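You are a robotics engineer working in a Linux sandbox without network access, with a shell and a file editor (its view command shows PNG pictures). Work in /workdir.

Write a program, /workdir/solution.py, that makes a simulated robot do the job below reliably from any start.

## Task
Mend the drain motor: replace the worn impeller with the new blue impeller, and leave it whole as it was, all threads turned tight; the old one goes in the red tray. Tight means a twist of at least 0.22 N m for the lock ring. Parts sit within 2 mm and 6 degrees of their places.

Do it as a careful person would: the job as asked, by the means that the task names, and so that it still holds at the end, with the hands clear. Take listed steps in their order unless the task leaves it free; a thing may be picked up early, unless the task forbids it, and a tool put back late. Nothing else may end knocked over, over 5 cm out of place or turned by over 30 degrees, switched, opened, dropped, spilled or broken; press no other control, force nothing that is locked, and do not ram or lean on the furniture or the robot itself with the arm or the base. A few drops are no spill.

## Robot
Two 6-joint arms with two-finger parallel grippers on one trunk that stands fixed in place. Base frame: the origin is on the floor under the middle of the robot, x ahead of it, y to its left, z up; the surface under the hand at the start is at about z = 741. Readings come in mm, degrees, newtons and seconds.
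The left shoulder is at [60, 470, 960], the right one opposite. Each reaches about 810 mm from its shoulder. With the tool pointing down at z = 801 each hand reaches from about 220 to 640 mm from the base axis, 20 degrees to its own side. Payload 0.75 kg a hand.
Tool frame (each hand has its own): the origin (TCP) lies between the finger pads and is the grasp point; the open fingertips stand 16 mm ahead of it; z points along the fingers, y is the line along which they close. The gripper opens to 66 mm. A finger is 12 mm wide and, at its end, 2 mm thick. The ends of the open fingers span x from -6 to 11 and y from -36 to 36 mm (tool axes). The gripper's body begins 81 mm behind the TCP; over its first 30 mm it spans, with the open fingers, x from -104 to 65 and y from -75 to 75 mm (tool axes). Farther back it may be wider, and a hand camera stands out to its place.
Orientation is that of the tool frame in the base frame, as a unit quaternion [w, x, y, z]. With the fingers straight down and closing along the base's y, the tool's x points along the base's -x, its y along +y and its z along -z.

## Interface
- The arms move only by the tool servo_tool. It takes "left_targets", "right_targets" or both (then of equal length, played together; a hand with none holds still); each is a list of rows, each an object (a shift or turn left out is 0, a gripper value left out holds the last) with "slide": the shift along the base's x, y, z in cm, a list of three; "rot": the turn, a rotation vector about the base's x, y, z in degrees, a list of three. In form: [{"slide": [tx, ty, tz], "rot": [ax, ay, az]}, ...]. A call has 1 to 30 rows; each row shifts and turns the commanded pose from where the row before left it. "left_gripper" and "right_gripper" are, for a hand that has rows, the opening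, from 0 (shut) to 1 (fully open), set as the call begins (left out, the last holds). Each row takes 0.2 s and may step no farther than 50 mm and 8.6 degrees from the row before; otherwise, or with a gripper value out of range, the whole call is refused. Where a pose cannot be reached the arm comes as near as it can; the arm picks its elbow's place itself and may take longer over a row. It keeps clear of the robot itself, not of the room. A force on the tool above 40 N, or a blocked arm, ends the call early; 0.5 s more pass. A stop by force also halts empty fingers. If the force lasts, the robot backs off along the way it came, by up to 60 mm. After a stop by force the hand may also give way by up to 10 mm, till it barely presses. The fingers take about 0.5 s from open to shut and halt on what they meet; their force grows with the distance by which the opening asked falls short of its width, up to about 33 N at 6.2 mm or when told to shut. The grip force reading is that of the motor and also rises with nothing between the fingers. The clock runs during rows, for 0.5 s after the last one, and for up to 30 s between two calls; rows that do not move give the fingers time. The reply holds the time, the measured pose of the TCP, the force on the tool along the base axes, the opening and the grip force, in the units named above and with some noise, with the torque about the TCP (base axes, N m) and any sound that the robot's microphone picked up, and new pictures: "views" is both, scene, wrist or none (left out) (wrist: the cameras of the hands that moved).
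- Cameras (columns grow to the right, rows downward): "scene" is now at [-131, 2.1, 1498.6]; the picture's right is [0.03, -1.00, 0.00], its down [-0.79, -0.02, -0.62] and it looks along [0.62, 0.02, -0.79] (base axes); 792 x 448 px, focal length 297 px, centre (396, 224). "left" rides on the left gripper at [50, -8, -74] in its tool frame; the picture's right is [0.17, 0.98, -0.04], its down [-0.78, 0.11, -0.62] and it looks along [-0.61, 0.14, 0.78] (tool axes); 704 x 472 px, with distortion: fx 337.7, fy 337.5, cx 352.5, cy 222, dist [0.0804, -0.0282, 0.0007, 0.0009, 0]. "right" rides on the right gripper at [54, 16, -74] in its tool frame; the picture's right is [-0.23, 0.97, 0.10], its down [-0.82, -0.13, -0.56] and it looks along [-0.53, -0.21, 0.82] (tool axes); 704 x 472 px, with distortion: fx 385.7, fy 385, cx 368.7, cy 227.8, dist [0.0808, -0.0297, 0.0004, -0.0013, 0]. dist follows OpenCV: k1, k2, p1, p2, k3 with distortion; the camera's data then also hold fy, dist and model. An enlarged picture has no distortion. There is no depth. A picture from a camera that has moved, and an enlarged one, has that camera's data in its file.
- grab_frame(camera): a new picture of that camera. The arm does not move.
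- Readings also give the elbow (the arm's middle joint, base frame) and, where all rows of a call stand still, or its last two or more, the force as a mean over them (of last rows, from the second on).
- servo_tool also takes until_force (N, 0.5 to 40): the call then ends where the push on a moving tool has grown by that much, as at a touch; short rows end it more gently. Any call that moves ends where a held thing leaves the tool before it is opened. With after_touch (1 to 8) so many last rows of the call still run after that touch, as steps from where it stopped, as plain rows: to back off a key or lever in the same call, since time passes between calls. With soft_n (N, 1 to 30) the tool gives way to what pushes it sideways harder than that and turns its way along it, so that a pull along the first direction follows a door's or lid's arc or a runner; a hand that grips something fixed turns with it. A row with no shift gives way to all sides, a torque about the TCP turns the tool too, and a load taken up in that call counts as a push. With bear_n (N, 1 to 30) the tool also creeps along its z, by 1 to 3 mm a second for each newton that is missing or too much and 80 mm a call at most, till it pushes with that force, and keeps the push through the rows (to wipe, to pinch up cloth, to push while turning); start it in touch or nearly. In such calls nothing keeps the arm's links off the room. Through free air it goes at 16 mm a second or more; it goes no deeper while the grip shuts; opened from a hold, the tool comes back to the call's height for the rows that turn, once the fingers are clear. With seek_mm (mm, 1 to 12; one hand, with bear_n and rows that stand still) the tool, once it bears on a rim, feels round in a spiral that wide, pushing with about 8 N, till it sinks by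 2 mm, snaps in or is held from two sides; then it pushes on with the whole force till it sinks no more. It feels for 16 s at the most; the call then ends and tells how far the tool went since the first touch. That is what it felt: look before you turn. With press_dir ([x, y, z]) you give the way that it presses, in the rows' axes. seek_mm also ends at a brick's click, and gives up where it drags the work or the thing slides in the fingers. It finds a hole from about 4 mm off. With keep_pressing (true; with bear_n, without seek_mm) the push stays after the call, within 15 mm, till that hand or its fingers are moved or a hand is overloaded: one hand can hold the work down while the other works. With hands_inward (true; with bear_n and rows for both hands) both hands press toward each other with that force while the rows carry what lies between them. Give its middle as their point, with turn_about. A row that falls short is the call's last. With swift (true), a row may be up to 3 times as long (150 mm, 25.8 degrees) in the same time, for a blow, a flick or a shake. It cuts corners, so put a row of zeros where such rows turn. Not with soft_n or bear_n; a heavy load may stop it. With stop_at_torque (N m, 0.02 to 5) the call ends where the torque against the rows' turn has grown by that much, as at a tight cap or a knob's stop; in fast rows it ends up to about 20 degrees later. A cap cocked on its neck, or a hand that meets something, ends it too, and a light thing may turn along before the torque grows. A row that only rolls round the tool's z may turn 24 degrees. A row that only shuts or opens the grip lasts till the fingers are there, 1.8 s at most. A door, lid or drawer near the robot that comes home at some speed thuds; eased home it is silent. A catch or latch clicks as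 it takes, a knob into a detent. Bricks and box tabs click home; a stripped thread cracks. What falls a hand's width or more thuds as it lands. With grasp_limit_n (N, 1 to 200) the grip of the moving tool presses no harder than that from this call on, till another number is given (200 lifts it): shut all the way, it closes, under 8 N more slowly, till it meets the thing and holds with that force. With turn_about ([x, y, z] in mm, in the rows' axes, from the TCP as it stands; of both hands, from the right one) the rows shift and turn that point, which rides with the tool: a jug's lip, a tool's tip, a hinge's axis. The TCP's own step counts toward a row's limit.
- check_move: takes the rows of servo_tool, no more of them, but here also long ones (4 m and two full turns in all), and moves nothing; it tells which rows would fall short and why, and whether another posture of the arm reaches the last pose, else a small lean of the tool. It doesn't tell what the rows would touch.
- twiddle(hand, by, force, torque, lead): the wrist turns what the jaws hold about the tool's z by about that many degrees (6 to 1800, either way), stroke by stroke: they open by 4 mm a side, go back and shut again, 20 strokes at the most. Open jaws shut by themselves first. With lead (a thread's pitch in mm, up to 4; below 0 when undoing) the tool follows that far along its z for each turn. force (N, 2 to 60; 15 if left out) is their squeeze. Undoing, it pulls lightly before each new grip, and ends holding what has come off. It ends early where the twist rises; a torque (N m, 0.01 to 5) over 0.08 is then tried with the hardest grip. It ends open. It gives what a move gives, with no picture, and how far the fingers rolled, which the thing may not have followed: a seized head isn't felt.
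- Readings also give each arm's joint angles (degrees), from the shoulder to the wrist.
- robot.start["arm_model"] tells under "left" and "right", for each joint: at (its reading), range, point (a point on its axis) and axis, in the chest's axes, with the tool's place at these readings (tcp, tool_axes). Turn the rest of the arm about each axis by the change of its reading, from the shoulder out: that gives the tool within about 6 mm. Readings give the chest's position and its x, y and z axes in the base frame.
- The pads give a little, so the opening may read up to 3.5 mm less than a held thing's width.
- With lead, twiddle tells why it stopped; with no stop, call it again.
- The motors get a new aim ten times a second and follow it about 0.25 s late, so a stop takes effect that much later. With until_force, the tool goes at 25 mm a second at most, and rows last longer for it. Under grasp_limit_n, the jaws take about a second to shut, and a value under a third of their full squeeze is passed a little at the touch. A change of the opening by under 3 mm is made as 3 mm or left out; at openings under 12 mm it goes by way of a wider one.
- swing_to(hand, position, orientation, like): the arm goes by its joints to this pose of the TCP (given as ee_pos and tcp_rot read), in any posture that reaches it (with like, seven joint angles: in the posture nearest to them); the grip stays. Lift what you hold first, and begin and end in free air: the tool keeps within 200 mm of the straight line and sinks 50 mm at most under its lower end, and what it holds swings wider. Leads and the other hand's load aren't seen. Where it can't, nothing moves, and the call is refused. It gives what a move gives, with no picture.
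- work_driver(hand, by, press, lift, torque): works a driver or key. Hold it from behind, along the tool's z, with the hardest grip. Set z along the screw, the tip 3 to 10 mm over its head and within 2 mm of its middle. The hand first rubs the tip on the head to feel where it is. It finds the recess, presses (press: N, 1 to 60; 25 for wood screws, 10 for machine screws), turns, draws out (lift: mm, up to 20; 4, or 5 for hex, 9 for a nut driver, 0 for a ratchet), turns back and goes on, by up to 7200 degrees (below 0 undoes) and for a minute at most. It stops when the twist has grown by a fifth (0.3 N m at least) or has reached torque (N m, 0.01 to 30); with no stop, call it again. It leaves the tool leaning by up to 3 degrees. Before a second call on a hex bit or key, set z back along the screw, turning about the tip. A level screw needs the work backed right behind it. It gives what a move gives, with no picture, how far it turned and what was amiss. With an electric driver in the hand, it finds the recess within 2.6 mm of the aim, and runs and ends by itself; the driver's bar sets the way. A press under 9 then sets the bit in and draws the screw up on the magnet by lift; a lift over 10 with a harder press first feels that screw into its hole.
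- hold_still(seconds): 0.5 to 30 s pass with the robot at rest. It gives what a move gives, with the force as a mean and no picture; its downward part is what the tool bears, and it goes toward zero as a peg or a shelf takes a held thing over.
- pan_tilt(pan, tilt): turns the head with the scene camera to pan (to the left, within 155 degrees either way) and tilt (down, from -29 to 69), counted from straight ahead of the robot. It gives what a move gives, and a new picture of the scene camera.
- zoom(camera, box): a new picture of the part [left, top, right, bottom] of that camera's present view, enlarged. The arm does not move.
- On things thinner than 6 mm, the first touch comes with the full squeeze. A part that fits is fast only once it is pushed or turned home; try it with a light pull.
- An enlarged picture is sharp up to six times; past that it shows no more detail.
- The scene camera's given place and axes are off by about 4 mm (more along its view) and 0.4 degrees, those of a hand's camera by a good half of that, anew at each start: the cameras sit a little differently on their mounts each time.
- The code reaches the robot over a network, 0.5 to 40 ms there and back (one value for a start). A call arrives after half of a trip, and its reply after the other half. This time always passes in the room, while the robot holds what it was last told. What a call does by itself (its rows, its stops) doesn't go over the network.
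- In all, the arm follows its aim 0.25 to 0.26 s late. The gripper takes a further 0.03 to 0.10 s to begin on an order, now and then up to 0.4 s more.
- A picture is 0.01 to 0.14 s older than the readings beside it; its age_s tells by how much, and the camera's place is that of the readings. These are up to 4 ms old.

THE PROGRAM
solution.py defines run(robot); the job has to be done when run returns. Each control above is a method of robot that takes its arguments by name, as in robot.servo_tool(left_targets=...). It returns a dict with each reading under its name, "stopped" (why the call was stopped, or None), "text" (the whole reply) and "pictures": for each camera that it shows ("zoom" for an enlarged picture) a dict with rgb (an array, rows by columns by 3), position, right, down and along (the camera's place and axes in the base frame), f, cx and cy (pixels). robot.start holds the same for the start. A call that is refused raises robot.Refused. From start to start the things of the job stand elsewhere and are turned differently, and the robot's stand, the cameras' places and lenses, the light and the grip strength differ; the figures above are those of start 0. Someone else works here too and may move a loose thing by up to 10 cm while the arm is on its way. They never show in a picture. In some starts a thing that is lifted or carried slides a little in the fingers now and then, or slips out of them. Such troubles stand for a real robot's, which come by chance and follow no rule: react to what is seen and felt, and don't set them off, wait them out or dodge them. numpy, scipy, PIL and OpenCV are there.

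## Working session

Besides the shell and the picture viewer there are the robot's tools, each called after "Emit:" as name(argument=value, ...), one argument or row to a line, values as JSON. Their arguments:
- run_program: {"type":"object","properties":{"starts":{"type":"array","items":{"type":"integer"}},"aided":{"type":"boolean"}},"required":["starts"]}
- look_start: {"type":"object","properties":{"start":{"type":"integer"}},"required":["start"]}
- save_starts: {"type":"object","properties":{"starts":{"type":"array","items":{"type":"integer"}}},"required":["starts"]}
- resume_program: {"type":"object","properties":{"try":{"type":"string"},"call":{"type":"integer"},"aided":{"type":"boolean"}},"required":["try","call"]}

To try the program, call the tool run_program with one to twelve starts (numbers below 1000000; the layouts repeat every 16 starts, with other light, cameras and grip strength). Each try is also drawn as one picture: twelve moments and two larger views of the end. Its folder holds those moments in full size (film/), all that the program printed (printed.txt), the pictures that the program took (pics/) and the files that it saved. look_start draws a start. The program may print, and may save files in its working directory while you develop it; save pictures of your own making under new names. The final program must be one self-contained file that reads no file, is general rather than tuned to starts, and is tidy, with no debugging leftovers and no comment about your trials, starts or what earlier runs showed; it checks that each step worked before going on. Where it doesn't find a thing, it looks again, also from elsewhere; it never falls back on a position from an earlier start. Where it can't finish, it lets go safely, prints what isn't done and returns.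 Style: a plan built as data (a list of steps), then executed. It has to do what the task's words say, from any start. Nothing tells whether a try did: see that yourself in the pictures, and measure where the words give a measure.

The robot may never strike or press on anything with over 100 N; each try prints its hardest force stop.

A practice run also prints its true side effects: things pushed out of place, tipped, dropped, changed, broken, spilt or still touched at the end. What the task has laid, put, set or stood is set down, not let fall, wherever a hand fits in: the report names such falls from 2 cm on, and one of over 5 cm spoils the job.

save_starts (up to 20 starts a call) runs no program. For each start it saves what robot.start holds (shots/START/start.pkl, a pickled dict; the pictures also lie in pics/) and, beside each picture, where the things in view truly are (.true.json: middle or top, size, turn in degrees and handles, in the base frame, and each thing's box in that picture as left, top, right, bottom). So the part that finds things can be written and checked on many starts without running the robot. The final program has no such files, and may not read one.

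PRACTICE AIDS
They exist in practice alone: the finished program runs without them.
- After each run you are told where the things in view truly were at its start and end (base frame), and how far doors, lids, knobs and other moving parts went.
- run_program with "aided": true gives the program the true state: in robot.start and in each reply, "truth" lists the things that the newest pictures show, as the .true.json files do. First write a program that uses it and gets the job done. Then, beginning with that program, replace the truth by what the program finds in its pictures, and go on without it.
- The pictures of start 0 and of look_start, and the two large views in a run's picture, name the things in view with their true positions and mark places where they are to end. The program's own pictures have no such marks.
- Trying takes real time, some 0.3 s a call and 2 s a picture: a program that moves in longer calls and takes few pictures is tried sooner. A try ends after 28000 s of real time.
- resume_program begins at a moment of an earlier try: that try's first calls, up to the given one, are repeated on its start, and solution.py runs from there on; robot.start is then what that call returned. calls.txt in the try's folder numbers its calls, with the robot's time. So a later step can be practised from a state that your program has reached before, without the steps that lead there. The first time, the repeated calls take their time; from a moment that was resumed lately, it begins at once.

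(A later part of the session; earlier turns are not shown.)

```bash
cd /workdir && cat src/d_arm.py
```

```text
# -------------------------------------------------------------------- arms

class Chain:
    """Kinematics of one arm, from the robot's own model of it."""
    JOINTS = [0, 1, 3, 4, 5, 6]

    def __init__(self, model, chest):
        self.rest, self.limits, points, axes = (np.array(model[key])[self.JOINTS]
                                                for key in ("at", "range", "point", "axis"))
        self.points, self.axes = points + chest, unit(axes)
        self.tool = Pose(np.add(model["tcp"], chest), Rotation.from_matrix(np.transpose(model["tool_axes"])).as_matrix())

    def forward(self, joints):
        """The tool's pose, and its change with each joint."""
        link, points, axes = Pose(np.zeros(3)), [], []
        for point, axis, rotation in zip(self.points, self.axes, turn(self.axes * (joints - self.rest)[:, None])):
            points.append(link.place(point))
            axes.append(link.axes @ axis)
            link = link @ Pose(point - rotation @ point, rotation)
        tool = link @ self.tool
        return tool, np.c_[np.radians(np.cross(axes, tool.at - points)), axes].T

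    def inverse(self, pose, joints):
        for _ in range(60):
            tool, slope = self.forward(joints)
            error = np.r_[pose.at - tool.at, turn_of(pose.axes @ tool.axes.T)]
            step = np.linalg.solve(slope.T @ slope + 0.01 * np.eye(6), slope.T @ error)
            joints = np.clip(joints + step * 15 / max(15, np.abs(step).max()), *self.limits.T)
            if np.abs(step).max() < 2e-3:
                break
        return joints


class Arm:
    """One arm, with its sag, joint friction and hand-eye errors taken out."""
    STIFFNESS = 3500.0  # of shoulder and elbow, in N mm per degree

    def __init__(self, robot, side):
        self.robot, self.side = robot, side
        self.chain = Chain(robot.start["arm_model"][side], robot.start["chest position"])
        self.shoulder = self.chain.points[1]
        self.friction = np.array([0.22, 0.6, 0.45, 0.1, 0.1, 0.1])  # how far a joint trails its aim
        self.sag = np.zeros(6)
        self.lean = np.zeros(3)         # error of the read orientation, in axes that turn with the arm
        self.mount = Pose(np.zeros(3))  # error of the read pose that rolls with the hand
        self.finger_fits = []
        self.fingers = np.zeros(3)      # where the camera sees the TCP, against where it should
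        self.held = None                # pose of the held part in the tool frame
        self.read(robot.start)
        self.aim = self.joints

    def read(self, reply):
        """Take in a reply; the pose reading adds digits to the joint readings."""
        joints = np.array(reply[f"{self.side}_joint angles"])[Chain.JOINTS]
        tool, slope = self.chain.forward(joints)
        axes = Rotation.from_quat(np.roll(reply[f"{self.side}_tcp_rot"], -1)).as_matrix()
        error = np.r_[reply[f"{self.side}_ee_pos"] - tool.at, turn_of(axes @ tool.axes.T), np.zeros(6)]
        weight = np.repeat([10, 16, 25, 25], 3)
        self.joints = joints + np.linalg.lstsq(np.r_[slope, np.eye(6)] * weight[:, None], error * weight, rcond=None)[0]
        self.flange = self.chain.forward(self.joints)[0]
        self.width = reply[f"{self.side}_gripper_width"]
        self.twist = reply[f"{self.side}_wrist_torque"][2]
        self.stopped = reply["stopped"]

    def facing(self, point):
        """Axes with x pointing level from the shoulder toward a point."""
        return turn(UP * heading(point - self.shoulder))

    def hand(self, flange):
        hand = flange @ self.mount
        return Pose(hand.at, turn(self.facing(hand.at) @ self.lean) @ hand.axes)

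    @property
    def tool(self):
        return self.hand(self.flange) @ Pose(self.fingers)

    def joints_for(self, tool, near):
        hand = tool @ Pose(-self.fingers)
        hand = Pose(hand.at, turn(self.facing(hand.at) @ -self.lean) @ hand.axes)
        return self.chain.inverse(hand @ self.mount.inverse(), near)

    def stance(self, point, tilt=None, roll=0.0):
        """The tool at a point, leaning outward by tilt, or by the least that reaches."""
        tilt = self.tilt_to_reach(point) if tilt is None else tilt
        return Pose(point, self.facing(point) @ turn([0, -tilt, 0]) @ turn(UP * roll) @ TOOL_DOWN)

    def tilt_to_reach(self, point):
        """The least outward lean of the tool with which the arm gets to a point; 90 if none does."""
        tilts = np.radians(np.arange(90))
        offset = point - self.shoulder
        wrist = np.hypot(length(offset[..., :2])[..., None] - HAND * np.sin(tilts),
                         offset[..., 2:] + HAND * np.cos(tilts))
        return np.cumprod(wrist > REACH, -1).sum(-1)

    def servo(self, aims, opening=None, **options):
        """Play joint aims as rows."""
        if opening is not None:
            options[f"{self.side}_gripper"] = float(np.clip(opening / WIDE, 0, 1))
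        for chunk in np.array_split(aims, (len(aims) + 29) // 30):
            poses = [self.chain.forward(aim)[0] for aim in (self.aim, *chunk)]
            rows = [{"slide": ((b.at - a.at) / 10).tolist(), "rot": turn_of(b.axes @ a.axes.T).tolist()}
                    for a, b in zip(poses, poses[1:])]
            self.read(self.robot.servo_tool(**{f"{self.side}_targets": rows}, **options))
            self.aim = chunk[-1]
            if self.stopped:
                self.aim = self.joints + self.sag
                return

    def move(self, goal, speed=30.0, spin=6.0, free=True, push=0.0, **options):
        """Go straight to a pose, at so many mm and degrees a row.

        Each joint is aimed ahead by its friction. What is left over after a
        move through free air corrects the estimates of sag and friction.
        """
        start = self.tool
        roll = self.joints[5] - self.joints_for(goal, self.joints * [1, 1, 1, 1, 1, 0])[5]
        swing = turn_of(goal.axes @ turn(UP * -roll) @ start.axes.T)
        rows = 1 + int(max(length(goal.at - start.at) / speed, length(swing + start.axis * roll) / spin,
                           length(swing + goal.axis * roll) / spin))
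        path = [self.joints]
        for part in np.arange(1, rows + 1) / rows:
            axes = turn(swing * part) @ start.axes @ turn(UP * roll * part)
            path.append(self.joints_for(Pose(start.at + (goal.at - start.at) * part, axes), path[-1]))
        ways = np.clip(np.diff(path, axis=0) * rows / 0.15, -1, 1)
        ways = np.r_[ways[:1], ways]
        slack = np.clip(self.aim - self.joints - self.sag, -self.friction - 0.1, self.friction + 0.1)
        aims = path + self.sag + self.friction * ways + slack * (1 - np.abs(ways))
        if push:
            lever = np.degrees(self.chain.forward(self.joints)[1][2, 1:3])
            aims[:, 1:3] = (path + self.sag)[:, 1:3] - push * lever / self.STIFFNESS - np.sign(lever) * self.friction[1:3]
        self.servo([*np.linspace(self.aim, aims[0], 5 if push else 2)[1:-1], *aims, aims[-1]], **options)
        if free and not self.stopped:
            short = np.clip(path[-1] - self.joints, -1, 1)
            self.sag = self.sag + short * [0.4, 0.6, 0.6, 0.3, 0.3, 0.3]
            self.friction = np.clip(self.friction + 0.15 * short * ways[-1], 0, 1.2)

    def trim(self, point, carried, tolerance=0.4):
        """Bring a point of the tool frame over a point, by small moves of the wrist."""
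        for _ in range(12):
            error = (point - self.tool.place(carried))[:2]
            if length(error) < tolerance:
                return
            step = np.zeros(6)
            step[3:5] = np.linalg.lstsq(self.chain.forward(self.joints)[1][:2, 3:5], error, rcond=None)[0]
            self.servo([self.aim + np.clip(0.6 * step, -1, 1)])

    def relax(self):
        """Stop pushing on whatever the hand touches."""
        self.servo(np.linspace(self.aim, self.joints + self.sag, 4)[1:])

    def grip(self, opening):
        self.servo([self.aim] * 4, opening)

    def look(self):
        """A picture of the hand's camera, placed truly, with the fingers left out."""
        reply = self.robot.grab_frame(camera=self.side)
        view = View(reply["pictures"][self.side])
        hand = self.hand(self.flange)
        view.camera = hand @ self.flange.inverse() @ view.camera
        if self.held is None and self.width > 60 and len(self.finger_fits) < 7:
            agreement, pose = locate(view, Fingers(self.width), hand, 1.0, within=6.5, height=3, tilt=0.01)
            if agreement > 0.45:
                self.finger_fits.append(hand.inverse().place(pose.at))
                self.fingers = np.median(self.finger_fits, 0)
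        for finger in Fingers(self.width).bodies():
            view.block(self.tool.place(finger))
        return view

    def calibrate(self, sightings):
        """Learn the hand-eye errors from sightings of one upright thing.

        Each sighting is the read flange pose, the camera's pose on the hand and
        the thing's pose before the camera at nominal size. Gives the thing's
        place and scale.
        """
        def misfit(x):
            self.lean, self.mount = x[4:7], Pose(np.r_[x[7:9], 0], turn(np.r_[x[9:11], 0]))
            seen = [self.hand(flange) @ camera @ Pose(thing.at * x[3], thing.axes) for flange, camera, thing in sightings]
            return np.concatenate([np.r_[(pose.at - x[:3]) / [0.25, 0.25, 0.4], pose.axis[:2] / 0.008] for pose in seen]
                                  + [x[4:] / 5])

        flange, camera, thing = sightings[-1]
        best = least_squares(misfit, np.r_[(flange @ camera @ thing).at, 1, np.zeros(7)], loss="soft_l1").x
        self.misfit = misfit(best)
        if np.median(np.abs(misfit(best))) > 2 or not 0.8 < best[3] < 1.2:
            raise Failed("the views of the motor disagree")
        return best[:3], best[3]
```

```bash
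cd /workdir && cat src/e_job.py src/z_debug.py
```

```text
# ----------------------------------------------------------------- the job

PAD = np.array([2.0, 0.0, 8.0])  # the middle of the finger pads in the tool frame
SEEN = 0.15                      # the share of a model's edges that must agree


@dataclass(eq=False)
class Part:
    """A part of the pump, with nominal sizes."""
    name: str
    shape: Round
    radius: float
    hold: float         # height above its underside at which it is gripped
    width: float        # its width there
    entry: float        # height of its underside above the board where it starts to engage
    seat: float         # and where it is home
    pose: Pose = None


class Job:
    def __init__(self, robot):
        self.robot = robot
        self.arms = [Arm(robot, side) for side in ("left", "right")]
        self.level, self.scale = BENCH, 1.0
        self.ring = Part("lock ring", RING, 29.2, 11.5, 56.4, 75, 68)
        self.cover = Part("pump cover", COVER, 24.5, 31, 24, 72, 64)
        self.worn = Part("worn impeller", WORN_IMPELLER, 18.5, 26, 12, 72, 52)
        self.new = Part("blue impeller", NEW_IMPELLER, 18.5, 26, 12, 72, 52)

    # Moving about

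    def over_motor(self, height):
        return self.motor + UP * height * self.scale

    def travel(self, arm, goal, **options):
        """Go up, across and down to a pose, with the other arm out of the way."""
        for other in self.arms:
            if other is not arm:
                self.stand_aside(other)
        start = arm.tool
        if length((goal.at - start.at)[:2]) > 45:
            past_motor = length((np.linspace(start.at, goal.at, 30) - self.motor)[:, :2]).min() < 110
            top = self.level + (145 * self.scale if past_motor else 105)
            if start.at[2] < top - 5:
                arm.move(start.shifted(UP * (top - start.at[2])), speed=20)
            if goal.at[2] < top - 5:
                arm.move(goal.shifted(UP * (top - goal.at[2])))
        arm.move(goal, speed=20, **options)

    def stand_aside(self, arm):
        aside = np.array([330, 0.94 * arm.shoulder[1], BENCH + 250])
        if length(aside - arm.tool.at) > 30:
            rise = self.level + 150 - arm.tool.at[2]
            if rise > 0:
                arm.move(arm.tool.shifted(UP * rise))
            arm.move(arm.stance(aside), speed=40)

    # Looking

    def survey(self):
        for arm in self.arms:
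            self.stand_aside(arm)
        scene = View(self.robot.pan_tilt(pan=0, tilt=52)["pictures"]["scene"])
        corners = scene.project([[x, y, self.level] for x in Survey.AREA[0] for y in Survey.AREA[1]])
        box = np.r_[corners.min(0), corners.max(0)].astype(int).tolist()
        self.map = survey = Survey(View(self.robot.zoom(camera="scene", box=box)["pictures"]["zoom"]), self.level)
        self.tray = survey.trays()[0]
        self.bare, self.board = survey.board(self.tray)
        self.motor = survey.spots(DARK, 45, 28, ndimage.binary_erosion(self.board, iterations=15))[0]
        self.arm = min(self.arms, key=lambda arm: length(self.motor - arm.shoulder) - 30 * (arm.side == "left"))

    def measure_motor(self):
        arm, sightings, pose = self.arm, [], Pose(self.motor)
        for height, out, roll, within in ((165, 0, 0, 40), (135, 0, 0, 12), (135, -25, 0, 8), (170, 10, 0, 8),
                                          (135, 0, 110, 10), (135, 0, -110, 10)):
            point = pose.place(UP * 95) + UP * (height - 95) + arm.facing(pose.at)[:, 0] * out
            arm.move(arm.stance(point, roll=roll))
            view = arm.look()
            agreement, pose = locate(view, WHOLE_MOTOR, pose, 1.0, within)
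            sightings.append((arm.flange, arm.hand(arm.flange).inverse() @ view.camera,
                              view.camera.inverse() @ pose @ Pose(UP * 95)))
        middle, self.scale = arm.calibrate(sightings)
        self.motor = middle - UP * 95 * self.scale
        self.level = self.motor[2]
        self.ring.pose = Pose(self.over_motor(62), pose.axes)
        self.map = Survey(self.map.view, self.level)
        self.tray = self.map.trays()[0]
        self.bare, self.board = self.map.board(self.tray)
        self.new.pose = Pose(self.map.spots(BLUE, 12, 16, ndimage.binary_dilation(self.board, iterations=40))[0])
        print('CAL', self.motor, round(self.scale, 4), 'lean', arm.lean, 'mount', arm.mount.at + arm.fingers, 'worst', np.abs(arm.misfit).max().round(1))

    def see(self, view, shape, guess, name, **search):
        agreement, pose = locate(view, shape, guess, self.scale, **search)
        if agreement < SEEN:
            raise Failed(f"the {name} is not seen where it should be")
        return pose

    def see_held(self, arm, part):
        """Measure how a part sits in the fingers; give the picture with the part left out."""
        if abs(arm.width - part.width * self.scale) > 4:
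            raise Failed(f"the {part.name} is not in the fingers")
        view = arm.look()
        part.pose = self.see(view, part.shape, arm.tool @ arm.held, part.name, height=3)
        arm.held = arm.tool.inverse() @ part.pose
        return view

    def free_spot(self, radius, cost):
        """The cheapest place on the bare board with that much room."""
        room = ndimage.distance_transform_edt(np.pad(self.bare, 1))[1:-1, 1:-1] * Survey.CELL
        for part in (self.ring, self.cover, self.worn, self.new):
            if part.pose is not None:
                room = np.minimum(room, length((self.map.grid - part.pose.at)[..., :2]) - part.radius - 15)
        room = np.minimum(room, length(self.map.grid - self.motor) - 80)
        places = self.map.grid[room > 20]
        return places[np.argmin(cost(places) + 10 * np.maximum(radius - room[room > 20], 0))]

    # Handling

    def grasp_pose(self, arm, part, roll=0.0):
        point = part.pose.place(UP * part.hold * self.scale)
        if part.shape.flats:
            roll += (heading(part.pose.axes[:, 0]) - heading(point - arm.shoulder) - roll) % 30 - 15
        tool = arm.stance(point, arm.tilt_to_reach(np.r_[point[:2], self.level + 105]), roll)
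        if angle(part.pose.axis, UP) > 10:
            closing = tool.axes[:, 1]
            square = closing - part.pose.axis * (closing @ part.pose.axis)
            tool = Pose(point, align(closing, square) @ tool.axes)
        return tool @ Pose(-PAD)

    def close_on(self, arm, part, roll=0.0):
        goal = self.grasp_pose(arm, part, roll)
        above = goal.shifted(UP * 20)
        arm.move(above, speed=10, opening=part.width + 16)
        arm.trim(above.place(PAD), PAD, 1.0)
        arm.move(arm.tool.shifted(goal.place(PAD) - arm.tool.place(PAD)), speed=5)
        arm.trim(goal.place(PAD), PAD, 0.7)
        arm.grip(0)
        if abs(arm.width - part.width * self.scale) > 4:
            raise Failed(f"the fingers missed the {part.name}")
        arm.held = arm.tool.inverse() @ part.pose

    def lift(self, arm, part, height):
        arm.move(arm.tool.shifted(UP * height), speed=5, free=False)
        self.see_held(arm, part)

    def let_go(self, arm, part, rise=30):
        part.pose = arm.tool @ arm.held
        arm.relax()
        arm.grip(part.width + 16)
        arm.held = None
        arm.move(arm.tool.shifted(UP * rise), speed=8)

    def pick(self, arm, part):
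        """Take a part that lies loose."""
        self.travel(arm, self.grasp_pose(arm, part).shifted(UP * 55), opening=WIDE)
        part.pose = self.see(arm.look(), part.shape, Pose(part.pose.at), part.name, within=35, leans=(25,))
        arm.move(self.grasp_pose(arm, part).shifted(UP * 27), speed=10)
        part.pose = self.see(arm.look(), part.shape, part.pose, part.name, within=8)
        self.close_on(arm, part)
        self.lift(arm, part, 20)

    def put(self, arm, part, spot):
        """Set the held part down, by touch."""
        upright = np.degrees(np.arctan2(-arm.held.axis[0], -arm.held.axis[2]))
        tool = arm.stance(spot, max(min(upright, 40), arm.tilt_to_reach(spot + UP * 105)))
        placed = tool @ arm.held
        goal = tool.shifted(spot - placed.at + UP * part.radius * length(placed.axis[:2]))
        self.travel(arm, goal.shifted(UP * 30))
        arm.move(goal.shifted(UP * 12), speed=6)
        for height in range(9, -25, -3):
            arm.move(goal.shifted(UP * height), free=False)
            if arm.tool.at[2] - goal.at[2] - height > 3:
                break
        self.let_go(arm, part)

    # The steps

    def grip_ring(self, roll):
        arm, ring = self.arm, self.ring
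        self.travel(arm, self.grasp_pose(arm, ring, roll).shifted(UP * 30), opening=WIDE)
        ring.pose = self.see(arm.look(), RING, ring.pose, ring.name, tilt=0.5)
        self.motor[:2] = ring.pose.at[:2]

    def roll_ring(self, by, **options):
        arm, tool = self.arm, self.arm.tool
        pivot = Pose(tool.place(PAD))
        goal = pivot @ Pose(np.zeros(3), turn(UP * by) @ align(-tool.axis, UP)) @ pivot.inverse() @ tool
        arm.move(goal, free=False, **options)

    def unscrew(self):
        arm, ring, heights = self.arm, self.ring, []
        for _ in range(9):
            self.grip_ring(-135)
            heights.append(ring.pose.at[2])
            if len(heights) > 2 and heights[-1] - heights[-2] < 0.7:
                break
            self.close_on(arm, ring, -135)
            self.roll_ring(270, push=5 if heights[1:] else 12)
            self.let_go(arm, ring)
        print('heights', np.array(heights) - self.level)

    def set_aside(self, part, rise):
        arm = self.arm
        self.close_on(arm, part)
        self.lift(arm, part, rise)
        spot = self.free_spot(55, lambda places: length(places - self.motor)
                              + 3 * np.abs(length((places - arm.shoulder)[:, :2]) - 440).clip(90))
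        self.put(arm, part, spot)

    def remove_ring(self):
        self.grip_ring(0)
        self.set_aside(self.ring, 55)

    def remove_cover(self):
        arm, cover = self.arm, self.cover
        cover.pose = Pose(self.over_motor(cover.seat))
        self.travel(arm, self.grasp_pose(arm, cover).shifted(UP * 30), opening=WIDE)
        cover.pose = self.see(arm.look(), COVER, cover.pose, cover.name, within=12, tilt=1)
        self.motor[:2] = cover.pose.at[:2]
        self.set_aside(cover, 40)

    def see_motor(self, view, shape):
        self.motor[:2] = self.see(view, shape, Pose(self.motor), "motor", within=10, height=0.5, tilt=0.1).at[:2]

    def remove_worn(self):
        arm, worn = self.arm, self.worn
        self.travel(arm, arm.stance(self.over_motor(115)), opening=WIDE)
        self.see_motor(arm.look(), OPEN_MOTOR)
        worn.pose = Pose(self.over_motor(worn.seat))
        self.close_on(arm, worn)
        self.lift(arm, worn, 35)
        if arm.tilt_to_reach(self.tray + UP * 105) > 15:
            other = self.arms[arm is self.arms[0]]
            self.put(arm, worn, self.relay_spot(other))
            arm = other
            self.pick(arm, worn)
        self.put(arm, worn, self.tray + UP * 4)

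    def relay_spot(self, other):
        return self.free_spot(45, lambda places: 40 * self.arm.tilt_to_reach(places + UP * 150)
                              + 4 * other.tilt_to_reach(places + UP * 105) + 0.2 * length(places - self.motor))

    def fetch_new(self):
        new = self.new
        for _ in range(3):
            above = new.pose.at + UP * 105
            arm = min(self.arms, key=lambda arm: arm.tilt_to_reach(above) - 5 * (arm is self.arm))
            self.pick(arm, new)
            if arm is self.arm and angle(arm.held.axis, -UP) < 8:
                return
            self.put(arm, new, self.relay_spot(arm))

    def look_bare(self):
        arm = self.arm
        for h, roll in ((140, 0), (110, 120), (110, -120), (110, 0)):
            self.travel(arm, arm.stance(self.over_motor(h), roll=roll), opening=WIDE)
            self.see_motor(arm.look(), BARE_MOTOR)


def run(robot):
    job = Job(robot)
    for step in (job.survey, job.measure_motor, job.unscrew, job.remove_ring, job.remove_cover, job.remove_worn, job.look_bare, job.fetch_new):
        log('STEP', step.__name__)
        step()


# ---- development harness
import pickle as _pk, os as _os, traceback as _tb, sys as _sys
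np.set_printoptions(precision=1, suppress=True, linewidth=220)
_logf = open('log.txt', 'w'); _st = dict(n=0, truth={}, k=0, pic=None)
_print = print
def log(*a): _print(_st['n'], *a, file=_logf, flush=True)
def print(*a): _print(*a); log(*a)
def _name(s): return next((k for k, v in globals().items() if v is s), type(s).__name__)
_locate = locate
def locate(view, shape, guess, scale, *a, **k):
    q, pose = _locate(view, shape, guess, scale, *a, **k)
    _os.makedirs('fits', exist_ok=True); _st['k'] += 1
    tag = f"{_st['n']:03d}_{_st['k']:03d}_{_name(shape)}"
    _pk.dump(dict(pic=_st['pic'], camera=tuple(view.camera), clear=np.packbits(view.clear), shape=_name(shape), guess=tuple(guess), scale=scale, a=a, k=k, q=q, pose=tuple(pose), truth=dict(_st['truth']), opening=getattr(shape, 'opening', 0)), open(f'fits/{tag}.pkl', 'wb'))
    log('  fit', _st['k'], _name(shape), '%.2f' % q, pose.at, 'd', pose.at - guess.at, 'tilt', turn_of(align(UP, pose.axis))[:2])
    return q, pose
_move = Arm.move
def _m(self, goal, *a, **k):
    _move(self, goal, *a, **k)
    log('  move', _sys._getframe(1).f_code.co_name, self.side[0], goal.at, 'err', self.tool.at - goal.at, turn_of(self.tool.axes @ goal.axes.T), 'F', _st['r'][self.side + '_force'], 'T', *_st['r'][self.side + '_wrist_torque'], 'w', self.width, 'q6 %.0f' % self.joints[5])
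Arm.move = _m
_trim = Arm.trim
def _t(self, point, carried, *a, **k):
    n = _st['n']; e = self.tool.place(carried) - point; _trim(self, point, carried, *a, **k); log('  trim', _st['n'] - n, e, self.tool.place(carried) - point)
Arm.trim = _t
class _Robot:
    def __init__(s, r): s.r = r; s.start = r.start; s.Refused = r.Refused
    def __getattr__(s, n):
        def f(**k):
            r = getattr(s.r, n)(**k); _st['n'] += 1; _st['r'] = r
            for p in (r.get('pictures') or {}).values(): _st['pic'] = dict(p, rgb=cv2.imencode('.png', np.asarray(p['rgb']))[1])
            extra = [l for l in r['text'].split('\n') if l and not l.startswith(('time_s', 'left_', 'right_', 'chest', 'head', 'left joints', 'right joints'))]
            if r['stopped'] or extra and n == 'servo_tool': log('  TEXT', r['stopped'], *extra)
            for t in r.get('truth') or []:
                if 'centre' in t and 'board' not in t['name']:
                    v = (t['centre'], t['yaw'], t['tilt'])
                    if _st['truth'].get(t['name']) != v: log('     TRUE', t['name'], *v, *([t['size']] if t['name'] not in _st['truth'] else []))
                    _st['truth'][t['name']] = v
            return r
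        return f
_run = run
def run(robot):
    try: _run(_Robot(robot))
    except Exception: print(_tb.format_exc()[-900:])
```

```bash
cd /workdir && cat sq.sh; ls runs/022_start0; grep -n "STEP" runs/022_start0/log.txt; sed -n '/STEP unscrew/,$p' runs/022_start0/log.txt | ./sq.sh | cut -c1-170 | head -110
```

```text
#!/usr/bin/env python3
import sys,re
t=sys.stdin.read().replace('np.int64','').replace('array','').replace('np.float64','')
t=re.sub(r' +',' ',t); t=re.sub(r'\.0?([\], ])',r'\1',t); t=t.replace('[ ','[').replace(' ]',']').replace(', ',' ')
t=re.sub(r'\n truth (drain |pump |lock )?',' | ',t)
print(t)
calls.txt
film
film.png
fits
log.txt
pics
printed.txt
solution.py
1:0 STEP survey
11:4 STEP measure_motor
31:17 STEP unscrew
109:73 STEP remove_ring
144:92 STEP remove_cover
17 STEP unscrew
18 move travel l [387.5 98.3 861.6] err [-1.3 3.4 -1.1] [1.9 0.8 -0.1] F [0.7 0.1 1.4] T 0.05 0.05 0.09 w 66 q6 -137
19 fit 13 Fingers 0.77 [386.2 101.6 860.4] d [0.2 -1.9 2.8] tilt [-165.5 -65.4]
19 fit 14 RING 0.61 [389.6 98.1 812.4] d [-0.1 0 0] tilt [0 -0.5]
20 move close_on l [387.5 98.2 851.6] err [-3 4.1 0.4] [1.5 1 -0.2] F [1.8 -1.9 1.4] T 0.09 -0.03 0.02 w 66 q6 -136
22 trim 2 [-3.2 4.3 0.4] [-0.3 0.9 -0.9]
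23 move close_on l [387.6 98.2 831.6] err [-3.4 3.9 0.6] [0.9 0.9 -0] F [0.8 -0.1 1.4] T 0.05 0.03 -0.04 w 66 q6 -136
34 trim 11 [-3.5 4.1 0.5] [-0.4 -0.1 -1.7]
36 TRUE lock ring [390 101 820] 49 0
36 TRUE red tray [388 -93 762] -19 0
37 TRUE drain motor [389 102 786] -81 0
37 TRUE pump cover [389 102 833] -81 0
37 TRUE lock ring [389 102 820] -171 0
37 TRUE worn impeller [389 102 818] -81 0
37 move roll_ring l [389.6 100.1 829.8] err [-1.9 -0.1 -0.8] [0 -1.6 -0.1] F [0.4 -2.6 16.2] T -0.07 -0.01 -0.05 w 54.1 q6 135
38 TRUE drain motor [388 102 786] -81 1
38 TRUE pump cover [388 101 834] -81 1
38 TRUE lock ring [388 101 821] -170 1
38 TRUE worn impeller [388 101 818] -81 1
39 TRUE drain motor [389 102 786] -81 0
39 TRUE pump cover [388 102 833] -81 0
39 TRUE lock ring [389 102 820] -170 0
39 TRUE worn impeller [389 102 818] -81 0
40 move let_go l [386.5 99.7 859.7] err [-0.5 6.7 -1.9] [1.7 -0.3 -0] F [0.6 0.7 -3.8] T -0.08 0.01 -0.04 w 66 q6 137
42 move travel l [385.7 98.1 860.8] err [1.3 0.7 6.1] [0.6 0.7 0.2] F [-4.2 6.1 0.3] T -0.03 0 0.1 w 66 q6 -136
43 fit 15 RING 0.54 [388.4 99 814.3] d [0.4 1.1 2.7] tilt [-0.2 -0.8]
44 move close_on l [386.2 99.2 853.5] err [-1.2 1.3 1.8] [0.5 0.2 -0] F [1.4 -1.2 1.2] T 0.02 0.06 0.14 w 66 q6 -137
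46 trim 2 [-1.2 1.4 1.8] [-0.5 0.7 -1.5]
47 move close_on l [386.2 99.1 833.5] err [-1.3 1.5 -0.2] [0.4 0.4 -0] F [0.3 -1.6 2.2] T 0.04 0.03 0.09 w 66 q6 -137
51 trim 4 [-1.4 1.5 -0.2] [-0.4 0.4 -4]
53 TRUE drain motor [387 103 786] -82 0
53 TRUE pump cover [387 102 833] -82 0
53 TRUE lock ring [387 103 821] -42 0
53 TRUE worn impeller [387 103 818] -82 0
54 TRUE drain motor [385 104 786] -84 0
54 TRUE pump cover [384 103 833] -83 0
54 TRUE lock ring [385 104 822] 99 0
54 TRUE worn impeller [385 104 818] -84 0
54 move roll_ring l [388.3 100.9 829.4] err [-4.5 1.2 -0.1] [-0.1 -1.5 -0.2] F [-3.2 2.5 10.5] T 0.01 0 -0.09 w 53.8 q6 134
55 TRUE drain motor [384 104 786] -84 1
55 TRUE pump cover [383 103 833] -83 1
55 TRUE lock ring [384 104 822] 99 1
55 TRUE worn impeller [384 104 818] -84 1
56 TRUE drain motor [385 104 786] -84 0
56 TRUE pump cover [384 103 833] -83 0
56 TRUE lock ring [385 104 822] 99 0
56 TRUE worn impeller [385 104 818] -84 0
57 move let_go l [382.8 102 859.6] err [-1.2 4.3 -1.9] [0.7 -0.7 -0] F [-0.3 0.7 -3.1] T -0.04 -0.05 -0.04 w 65.8 q6 135
59 move travel l [381.8 100.2 863.4] err [1.3 0.7 3.9] [0.5 1 0.4] F [-2.8 4.1 0.5] T 0.04 0.03 0.07 w 65.8 q6 -137
60 fit 16 RING 0.49 [384.1 101.2 815.6] d [0.1 1.4 1.4] tilt [-0.4 -0.6]
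61 move close_on l [382 101.5 854.8] err [-0.6 -0.2 -0.5] [0.3 -0 -0.4] F [0 -0.8 1.5] T 0 0.06 0.09 w 65.8 q6 -138
61 trim 0 [-0.6 -0.1 -0.5] [-0.6 -0.1 -0.5]
62 move close_on l [382 101.5 834.8] err [-1.4 0.6 0.2] [-0 0 -0.1] F [2 -0.9 0.7] T 0.02 0.09 0.1 w 65.8 q6 -138
64 trim 2 [-1.4 0.6 0.2] [0 0.7 -0.4]
65 TRUE drain motor [384 104 786] -84 0
65 TRUE lock ring [384 104 822] 98 0
65 TRUE worn impeller [384 104 818] -84 0
66 TRUE drain motor [381 106 786] -88 0
66 TRUE pump cover [381 106 833] -87 0
66 TRUE lock ring [381 106 823] -134 0
66 TRUE worn impeller [381 106 818] -88 0
67 TRUE drain motor [380 107 786] -88 0
67 TRUE pump cover [380 106 833] -87 0
67 TRUE lock ring [381 107 823] 7 0
67 TRUE worn impeller [380 107 818] -88 0
67 move roll_ring l [383.8 103.1 834.2] err [-4.1 2.3 0.1] [0 -1.2 -0.2] F [-3 2.6 7.8] T -0.14 -0.44 -0.13 w 54.1 q6 132
68 TRUE drain motor [380 107 786] -88 1
68 TRUE pump cover [379 106 833] -87 1
68 TRUE lock ring [380 107 824] 8 1
68 TRUE worn impeller [380 107 818] -88 1
69 TRUE drain motor [380 107 786] -88 0
69 TRUE pump cover [381 107 833] -87 0
69 TRUE lock ring [380 107 823] 8 0
69 TRUE worn impeller [380 107 818] -88 0
70 move let_go l [380.2 105.1 864.6] err [-0.3 3.3 -3.5] [0.7 -0.8 0.2] F [0 -0.4 -2.6] T -0.06 -0.06 0 w 66 q6 134
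72 move travel l [377.7 103.2 864.9] err [1.2 -0.5 6.3] [-0 1 0.2] F [-3.4 4.2 0.3] T 0.03 0.08 0.09 w 66 q6 -138
73 fit 17 RING 0.36 [378.8 103.2 814.8] d [-1 0.2 -0.9] tilt [-0.2 -0.2]
73 heights [60.5 62.4 63.7 62.9]
73 STEP remove_ring
74 move travel l [380.4 102 864] err [-1.7 2.6 -11] [-1.4 0.1 -0.3] F [4.4 -4.5 -1.9] T 0 0.05 -0.02 w 66 q6 10
75 fit 18 RING 0.49 [379.8 103.8 816.9] d [1 0.6 2.1] tilt [-0.1 0.2]
76 move close_on l [381.4 102.6 856.1] err [-1.2 -0.2 -0.2] [-1.5 -0.3 -0.2] F [-3.3 3.1 -0.6] T -0.09 -0.01 -0.07 w 66 q6 11
78 trim 2 [-1.2 -0.4 -0.2] [-0.4 0.3 0.1]
79 move close_on l [381.4 102.8 836.2] err [1.1 -2.5 0] [-1.6 -1.4 -0.1] F [1.7 -0.4 1.8] T 0.08 0 -0.11 w 66 q6 11
81 trim 2 [1.4 -2.7 -0.1] [-0.5 -0.2 -1.7]
82 TRUE lock ring [380 107 823] 7 0
83 TRUE drain motor [377 108 824] -89 1
83 TRUE pump cover [378 108 871] -87 1
83 TRUE lock ring [378 108 861] 7 1
83 TRUE worn impeller [378 108 855] -89 1
83 move lift l [380.7 102.7 889.5] err [-2.2 1.5 -17.1] [0.6 1 -0.2] F [0.4 -1.2 -12.8] T -0.02 -0.06 0.05 w 53.8 q6 10
84 fit 19 RING 0.56 [376.8 105.2 855.2] d [-0.5 -0.3 0.3] tilt [0.7 1.4]
85 TRUE drain motor [374 109 828] -89 2
85 TRUE pump cover [376 108 875] -87 2
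85 TRUE lock ring [375 109 866] 7 2
85 move travel l [378.5 104.3 893.3] err [-2.2 0.8 -16.3] [0.6 1 0.1] F [1.6 -0.8 -12] T -0.01 -0.06 0.03 w 53.8 q6 10
86 TRUE drain motor [349 233 845] -91 2
86 TRUE pump cover [348 234 892] -90 2
86 TRUE lock ring [348 234 882] 4 2
86 move travel l [345.2 233.1 893.3] err [3.1 -2.4 0.2] [-1.2 -0.7 -1] F [6 -4.2 -9.1] T 0.03 0.14 0.11 w 53.8 q6 -2
87 TEXT stopped in row 7 (left hand): the force on the tool passed its limit at 44 N (the readings are from after the stop); the commanded pose is now the measured one st
87 TRUE drain motor [348 234 786] -91 0
87 TRUE pump cover [348 234 833] -90 0
87 TRUE lock ring [348 234 823] 4 0
87 move travel l [345.2 233.1 799.5] err [4.6 -4.4 28.2] [-2.1 -1.9 -0.9] F [3.8 -2.3 -6] T -0.29 -0.08 -0.06 w 53.8 q6 -2
88 TEXT stopped in row 10 (left hand): the force on the tool passed its limit at 40 N (the readings are from after the stop); the commanded pose is now the measured one s
88 move put l [345.2 233.1 781.5] err [5.3 -5.1 23] [-1.4 -1.8 -0.4] F [0 0.7 5.5] T -0.53 0.38 -0.2 w 48.4 q6 -0
89 TEXT stopped in row 3 (left hand): the force on the tool passed its limit at 49 N (the readings are from after the stop); the commanded pose is now the measured one st
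89 move put l [345.2 233.1 778.5] err [5.3 -5.2 26.1] [-1.7 -2.1 -0.5] F [-0.9 1.7 5.9] T -0.58 0.25 -0.16 w 48.1 q6 -0
90 TEXT None stops so far: 3 the hardest at 49 N
```

```bash
cd /workdir && cat dev/show.py dev/refit.py dev/dims.py dev/b2.py; ls dev; ls runs/022_start0/fits runs/021_start0/fits
```

```text
import sys,pickle,glob
for f in ('a_head','b_shapes','c_vision'): exec(open(f'/workdir/src/{f}.py').read())
np.set_printoptions(precision=2,suppress=True,linewidth=200)
def loadfit(f):
    d=pickle.load(open(f,'rb')); p=dict(d['pic']); p['rgb']=cv2.imdecode(p['rgb'],1); v=View(p); v.raw=p['rgb']; v.camera=Pose(*d['camera'])
    v.clear=np.unpackbits(d['clear'])[:v.clear.size].reshape(v.clear.shape).copy()
    d['name']=d['shape']; d['shape']=Fingers(d['opening']) if d['shape']=='Fingers' else globals().get(d['shape']); d['pose']=Pose(*d['pose']); d['guess']=Pose(*d['guess']); d['view']=v; d['f']=f
    return d
def overlay(d,size=380,full=False):
    v=d['view']; P,n=v.outline(d['shape'],d['pose'],d['scale']); uv=v.project(P)
    e,found,clear=nearest_edges(v,v.rgb@np.float32(d['shape'].tone),P,n,2); good=(found>0.2)&(length(e-uv)<0.8)
    c=(uv.min(0)+uv.max(0))/2; h=(uv.max(0)-uv.min(0)).max()/2+20
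    if full: c=v.centre; h=v.rgb.shape[1]/2
    k=size/2/h; M=np.array([[k,0,size/2-k*c[0]],[0,k,size/2-k*c[1]]])
    im=(255*(v.raw[...,::-1]/255.)**0.7).astype(np.uint8); im[(v.clear>0)&(cv2.erode(v.clear,None)==0)]=(255,0,255)
    im=cv2.warpAffine(im,M,(size,size),flags=cv2.INTER_CUBIC)
    for p,g,cl in zip(uv,good,clear):
        if cl: cv2.circle(im,tuple(np.round((M@[*p,1])*16).astype(int).tolist()),20,(0,255,0) if g else (0,0,255),-1,cv2.LINE_AA,4)
    cv2.putText(im,d['f'].split('_start')[-1].replace('fits/','')[:-4][:26]+' %.2f'%d['q'],(2,12),0,0.42,(0,255,255),1,cv2.LINE_AA)
    return im
def sheet(ims,cols=4,out='/workdir/pics/m.png'):
    ims=ims+[ims[0]*0]*(-len(ims)%cols); cv2.imwrite(out,np.vstack([np.hstack(ims[i:i+cols]) for i in range(0,len(ims),cols)]))
if __name__=='__main__':
    fs=[a for a in sys.argv[1:] if a[0]!='-']; D=[loadfit(f) for f in fs]
    if '-r' in sys.argv:
        for d in D: d['q'],d['pose']=locate(d['view'],d['shape'],d['guess'],d['scale'],*d['a'],**d['k'])
    sheet([overlay(d,380 if len(D)<9 else 280,'-f' in sys.argv) for d in D],min(4,len(D)) if len(D)<9 else 5)
import sys,time; sys.path.insert(0,'/workdir/dev')
from show import *
for f in sys.argv[1:]:
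    d=loadfit(f); t=time.time(); q,p=locate(d['view'],d['shape'],d['guess'],d['scale'],*d['a'],**d['k'])
    print(f.split('_start')[-1].replace('fits/','')[:16],'%.2f>%.2f'%(d['q'],q),p.place(UP*d['shape'].middle*d['scale']).round(1),turn_of(align(UP,p.axis))[:2].round(1),'%.1fs'%(time.time()-t))
import sys,time; sys.path.insert(0,'/workdir/dev')
from show import *
def joint(D,make,x,sig,tilt=5,spans=(4,3,2,2,2),height=20):
    x=np.array(x,float); x0=x.copy(); sig=np.array(sig,float)*np.ones(len(x)); n=len(x)
    for span in spans:
        H=np.diag(1/sig**2); g=-(x-x0)/sig**2; Q=[]
        for d in D:
            v=d['view']; sh=make(x); tone=v.rgb@np.float32(sh.tone); sp=np.array([20,20,height,tilt,tilt,10 if sh.flats else .01])
            d['shape']=sh; d['q'],d['pose']=refine(v,tone,sh,d['pose'],d['scale'],d.get('prior',d['pose']),sp,(span,span)); p=d['pose']; Q.append(d['q'])
            P,nr=v.outline(sh,p,d['scale']); e,st,cl=nearest_edges(v,tone,P,nr,span); eye=p.inverse().place(v.camera.at)/d['scale']; shown=sh.edges(eye)[3]; c=p.place(UP*sh.middle*d['scale'])
            def res(y): return ((v.project(c+y[n:n+3]+(p.place(make(x+y[:n]).edges(eye)[0][shown]*d['scale'])-c)@turn(y[n+3:]).T)-e)*nr).sum(1)
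            r=res(np.zeros(n+6)); J=np.array([(res(k*1e-3)-r)*1e3 for k in np.eye(n+6)]).T; w=4*st/(1+(r/(0.5*span))**2)**2
            A=J.T*w@J; A[n:,n:]+=np.diag(1/sp**2); b=-J.T@(w*r); K=A[:n,n:]@np.linalg.inv(A[n:,n:]); H+=A[:n,:n]-K@A[n:,:n]; g+=b[:n]
        x=x+np.linalg.solve(H,g)
    print('dims',x,'sd',np.sqrt(np.diag(np.linalg.inv(H))),'q',np.round(Q,2)); return x
import sys; sys.path.insert(0,'/workdir/dev')
from dims import *
exec(open('src/d_arm.py').read())
D=[loadfit(f) for f in sorted(glob.glob('runs/020_start*/fits/*WHOLE*'))]
def make(x): return Round(LIGHT,(Rim(x[0],x[1],-1,1),Rim(29.2,x[2],1,-1,12),Rim(29.2,x[3],1,1,12),Rim(x[4],106,1),Rim(x[5],x[6],-1,-1)),((12,x[1],103),(27.5,x[3],x[1]-2)))
x=[17.8,79.45,78.06,62.8,8.82,11.95,105]
for d in D: d['q'],d['pose']=locate(d['view'],make(x),d['guess'],1,*d['a'])
x=joint(D,make,x,2)
class R: pass
for s in (0,1,8,14):
    R.start=pickle.load(open(f'shots/{s}/start.pkl','rb')); A=Arm(R,'left'); K=A.flange.inverse()@View(R.start['pictures']['left']).camera
    S=[(d['view'].camera@K.inverse(),K,d['view'].camera.inverse()@d['pose']@Pose(UP*95)) for d in D if f'start{s}/' in d['f']]
    c,sc=A.calibrate(S); print(s,c-UP*95*sc,round(sc,4),A.lean,A.mount.at,turn_of(A.mount.axes)); print((A.misfit[:-7].reshape(-1,5)*[.25,.25,.4,.46,.46]).T.round(1))
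__pycache__
a1.py
a2.py
a3.py
a4.py
a5.py
a6.py
a7.py
a8.py
arm.py
b1.py
b2.py
dims.py
ex.py
fit.py
kin.py
refit.py
show.py
vis.py
runs/021_start0/fits:
006_001_Fingers.pkl
006_002_WHOLE_MOTOR.pkl
008_003_Fingers.pkl
008_004_WHOLE_MOTOR.pkl
010_005_Fingers.pkl
010_006_WHOLE_MOTOR.pkl
012_007_Fingers.pkl
012_008_WHOLE_MOTOR.pkl
014_009_Fingers.pkl
014_010_WHOLE_MOTOR.pkl
017_011_Fingers.pkl
017_012_WHOLE_MOTOR.pkl
019_013_Fingers.pkl
019_014_RING.pkl
038_015_RING.pkl
057_016_RING.pkl
072_017_RING.pkl
091_018_RING.pkl
103_019_RING.pkl

runs/022_start0/fits:
006_001_Fingers.pkl
006_002_WHOLE_MOTOR.pkl
008_003_Fingers.pkl
008_004_WHOLE_MOTOR.pkl
010_005_Fingers.pkl
010_006_WHOLE_MOTOR.pkl
012_007_Fingers.pkl
012_008_WHOLE_MOTOR.pkl
014_009_Fingers.pkl
014_010_WHOLE_MOTOR.pkl
017_011_Fingers.pkl
017_012_WHOLE_MOTOR.pkl
019_013_Fingers.pkl
019_014_RING.pkl
043_015_RING.pkl
060_016_RING.pkl
073_017_RING.pkl
075_018_RING.pkl
084_019_RING.pkl
096_020_COVER.pkl
```

```bash
cd /workdir && python3 dev/show.py runs/022_start0/fits/*RING.pkl runs/021_start0/fits/091_018_RING.pkl runs/021_start0/fits/072*RING.pkl && echo ok
```

```text
ok
```

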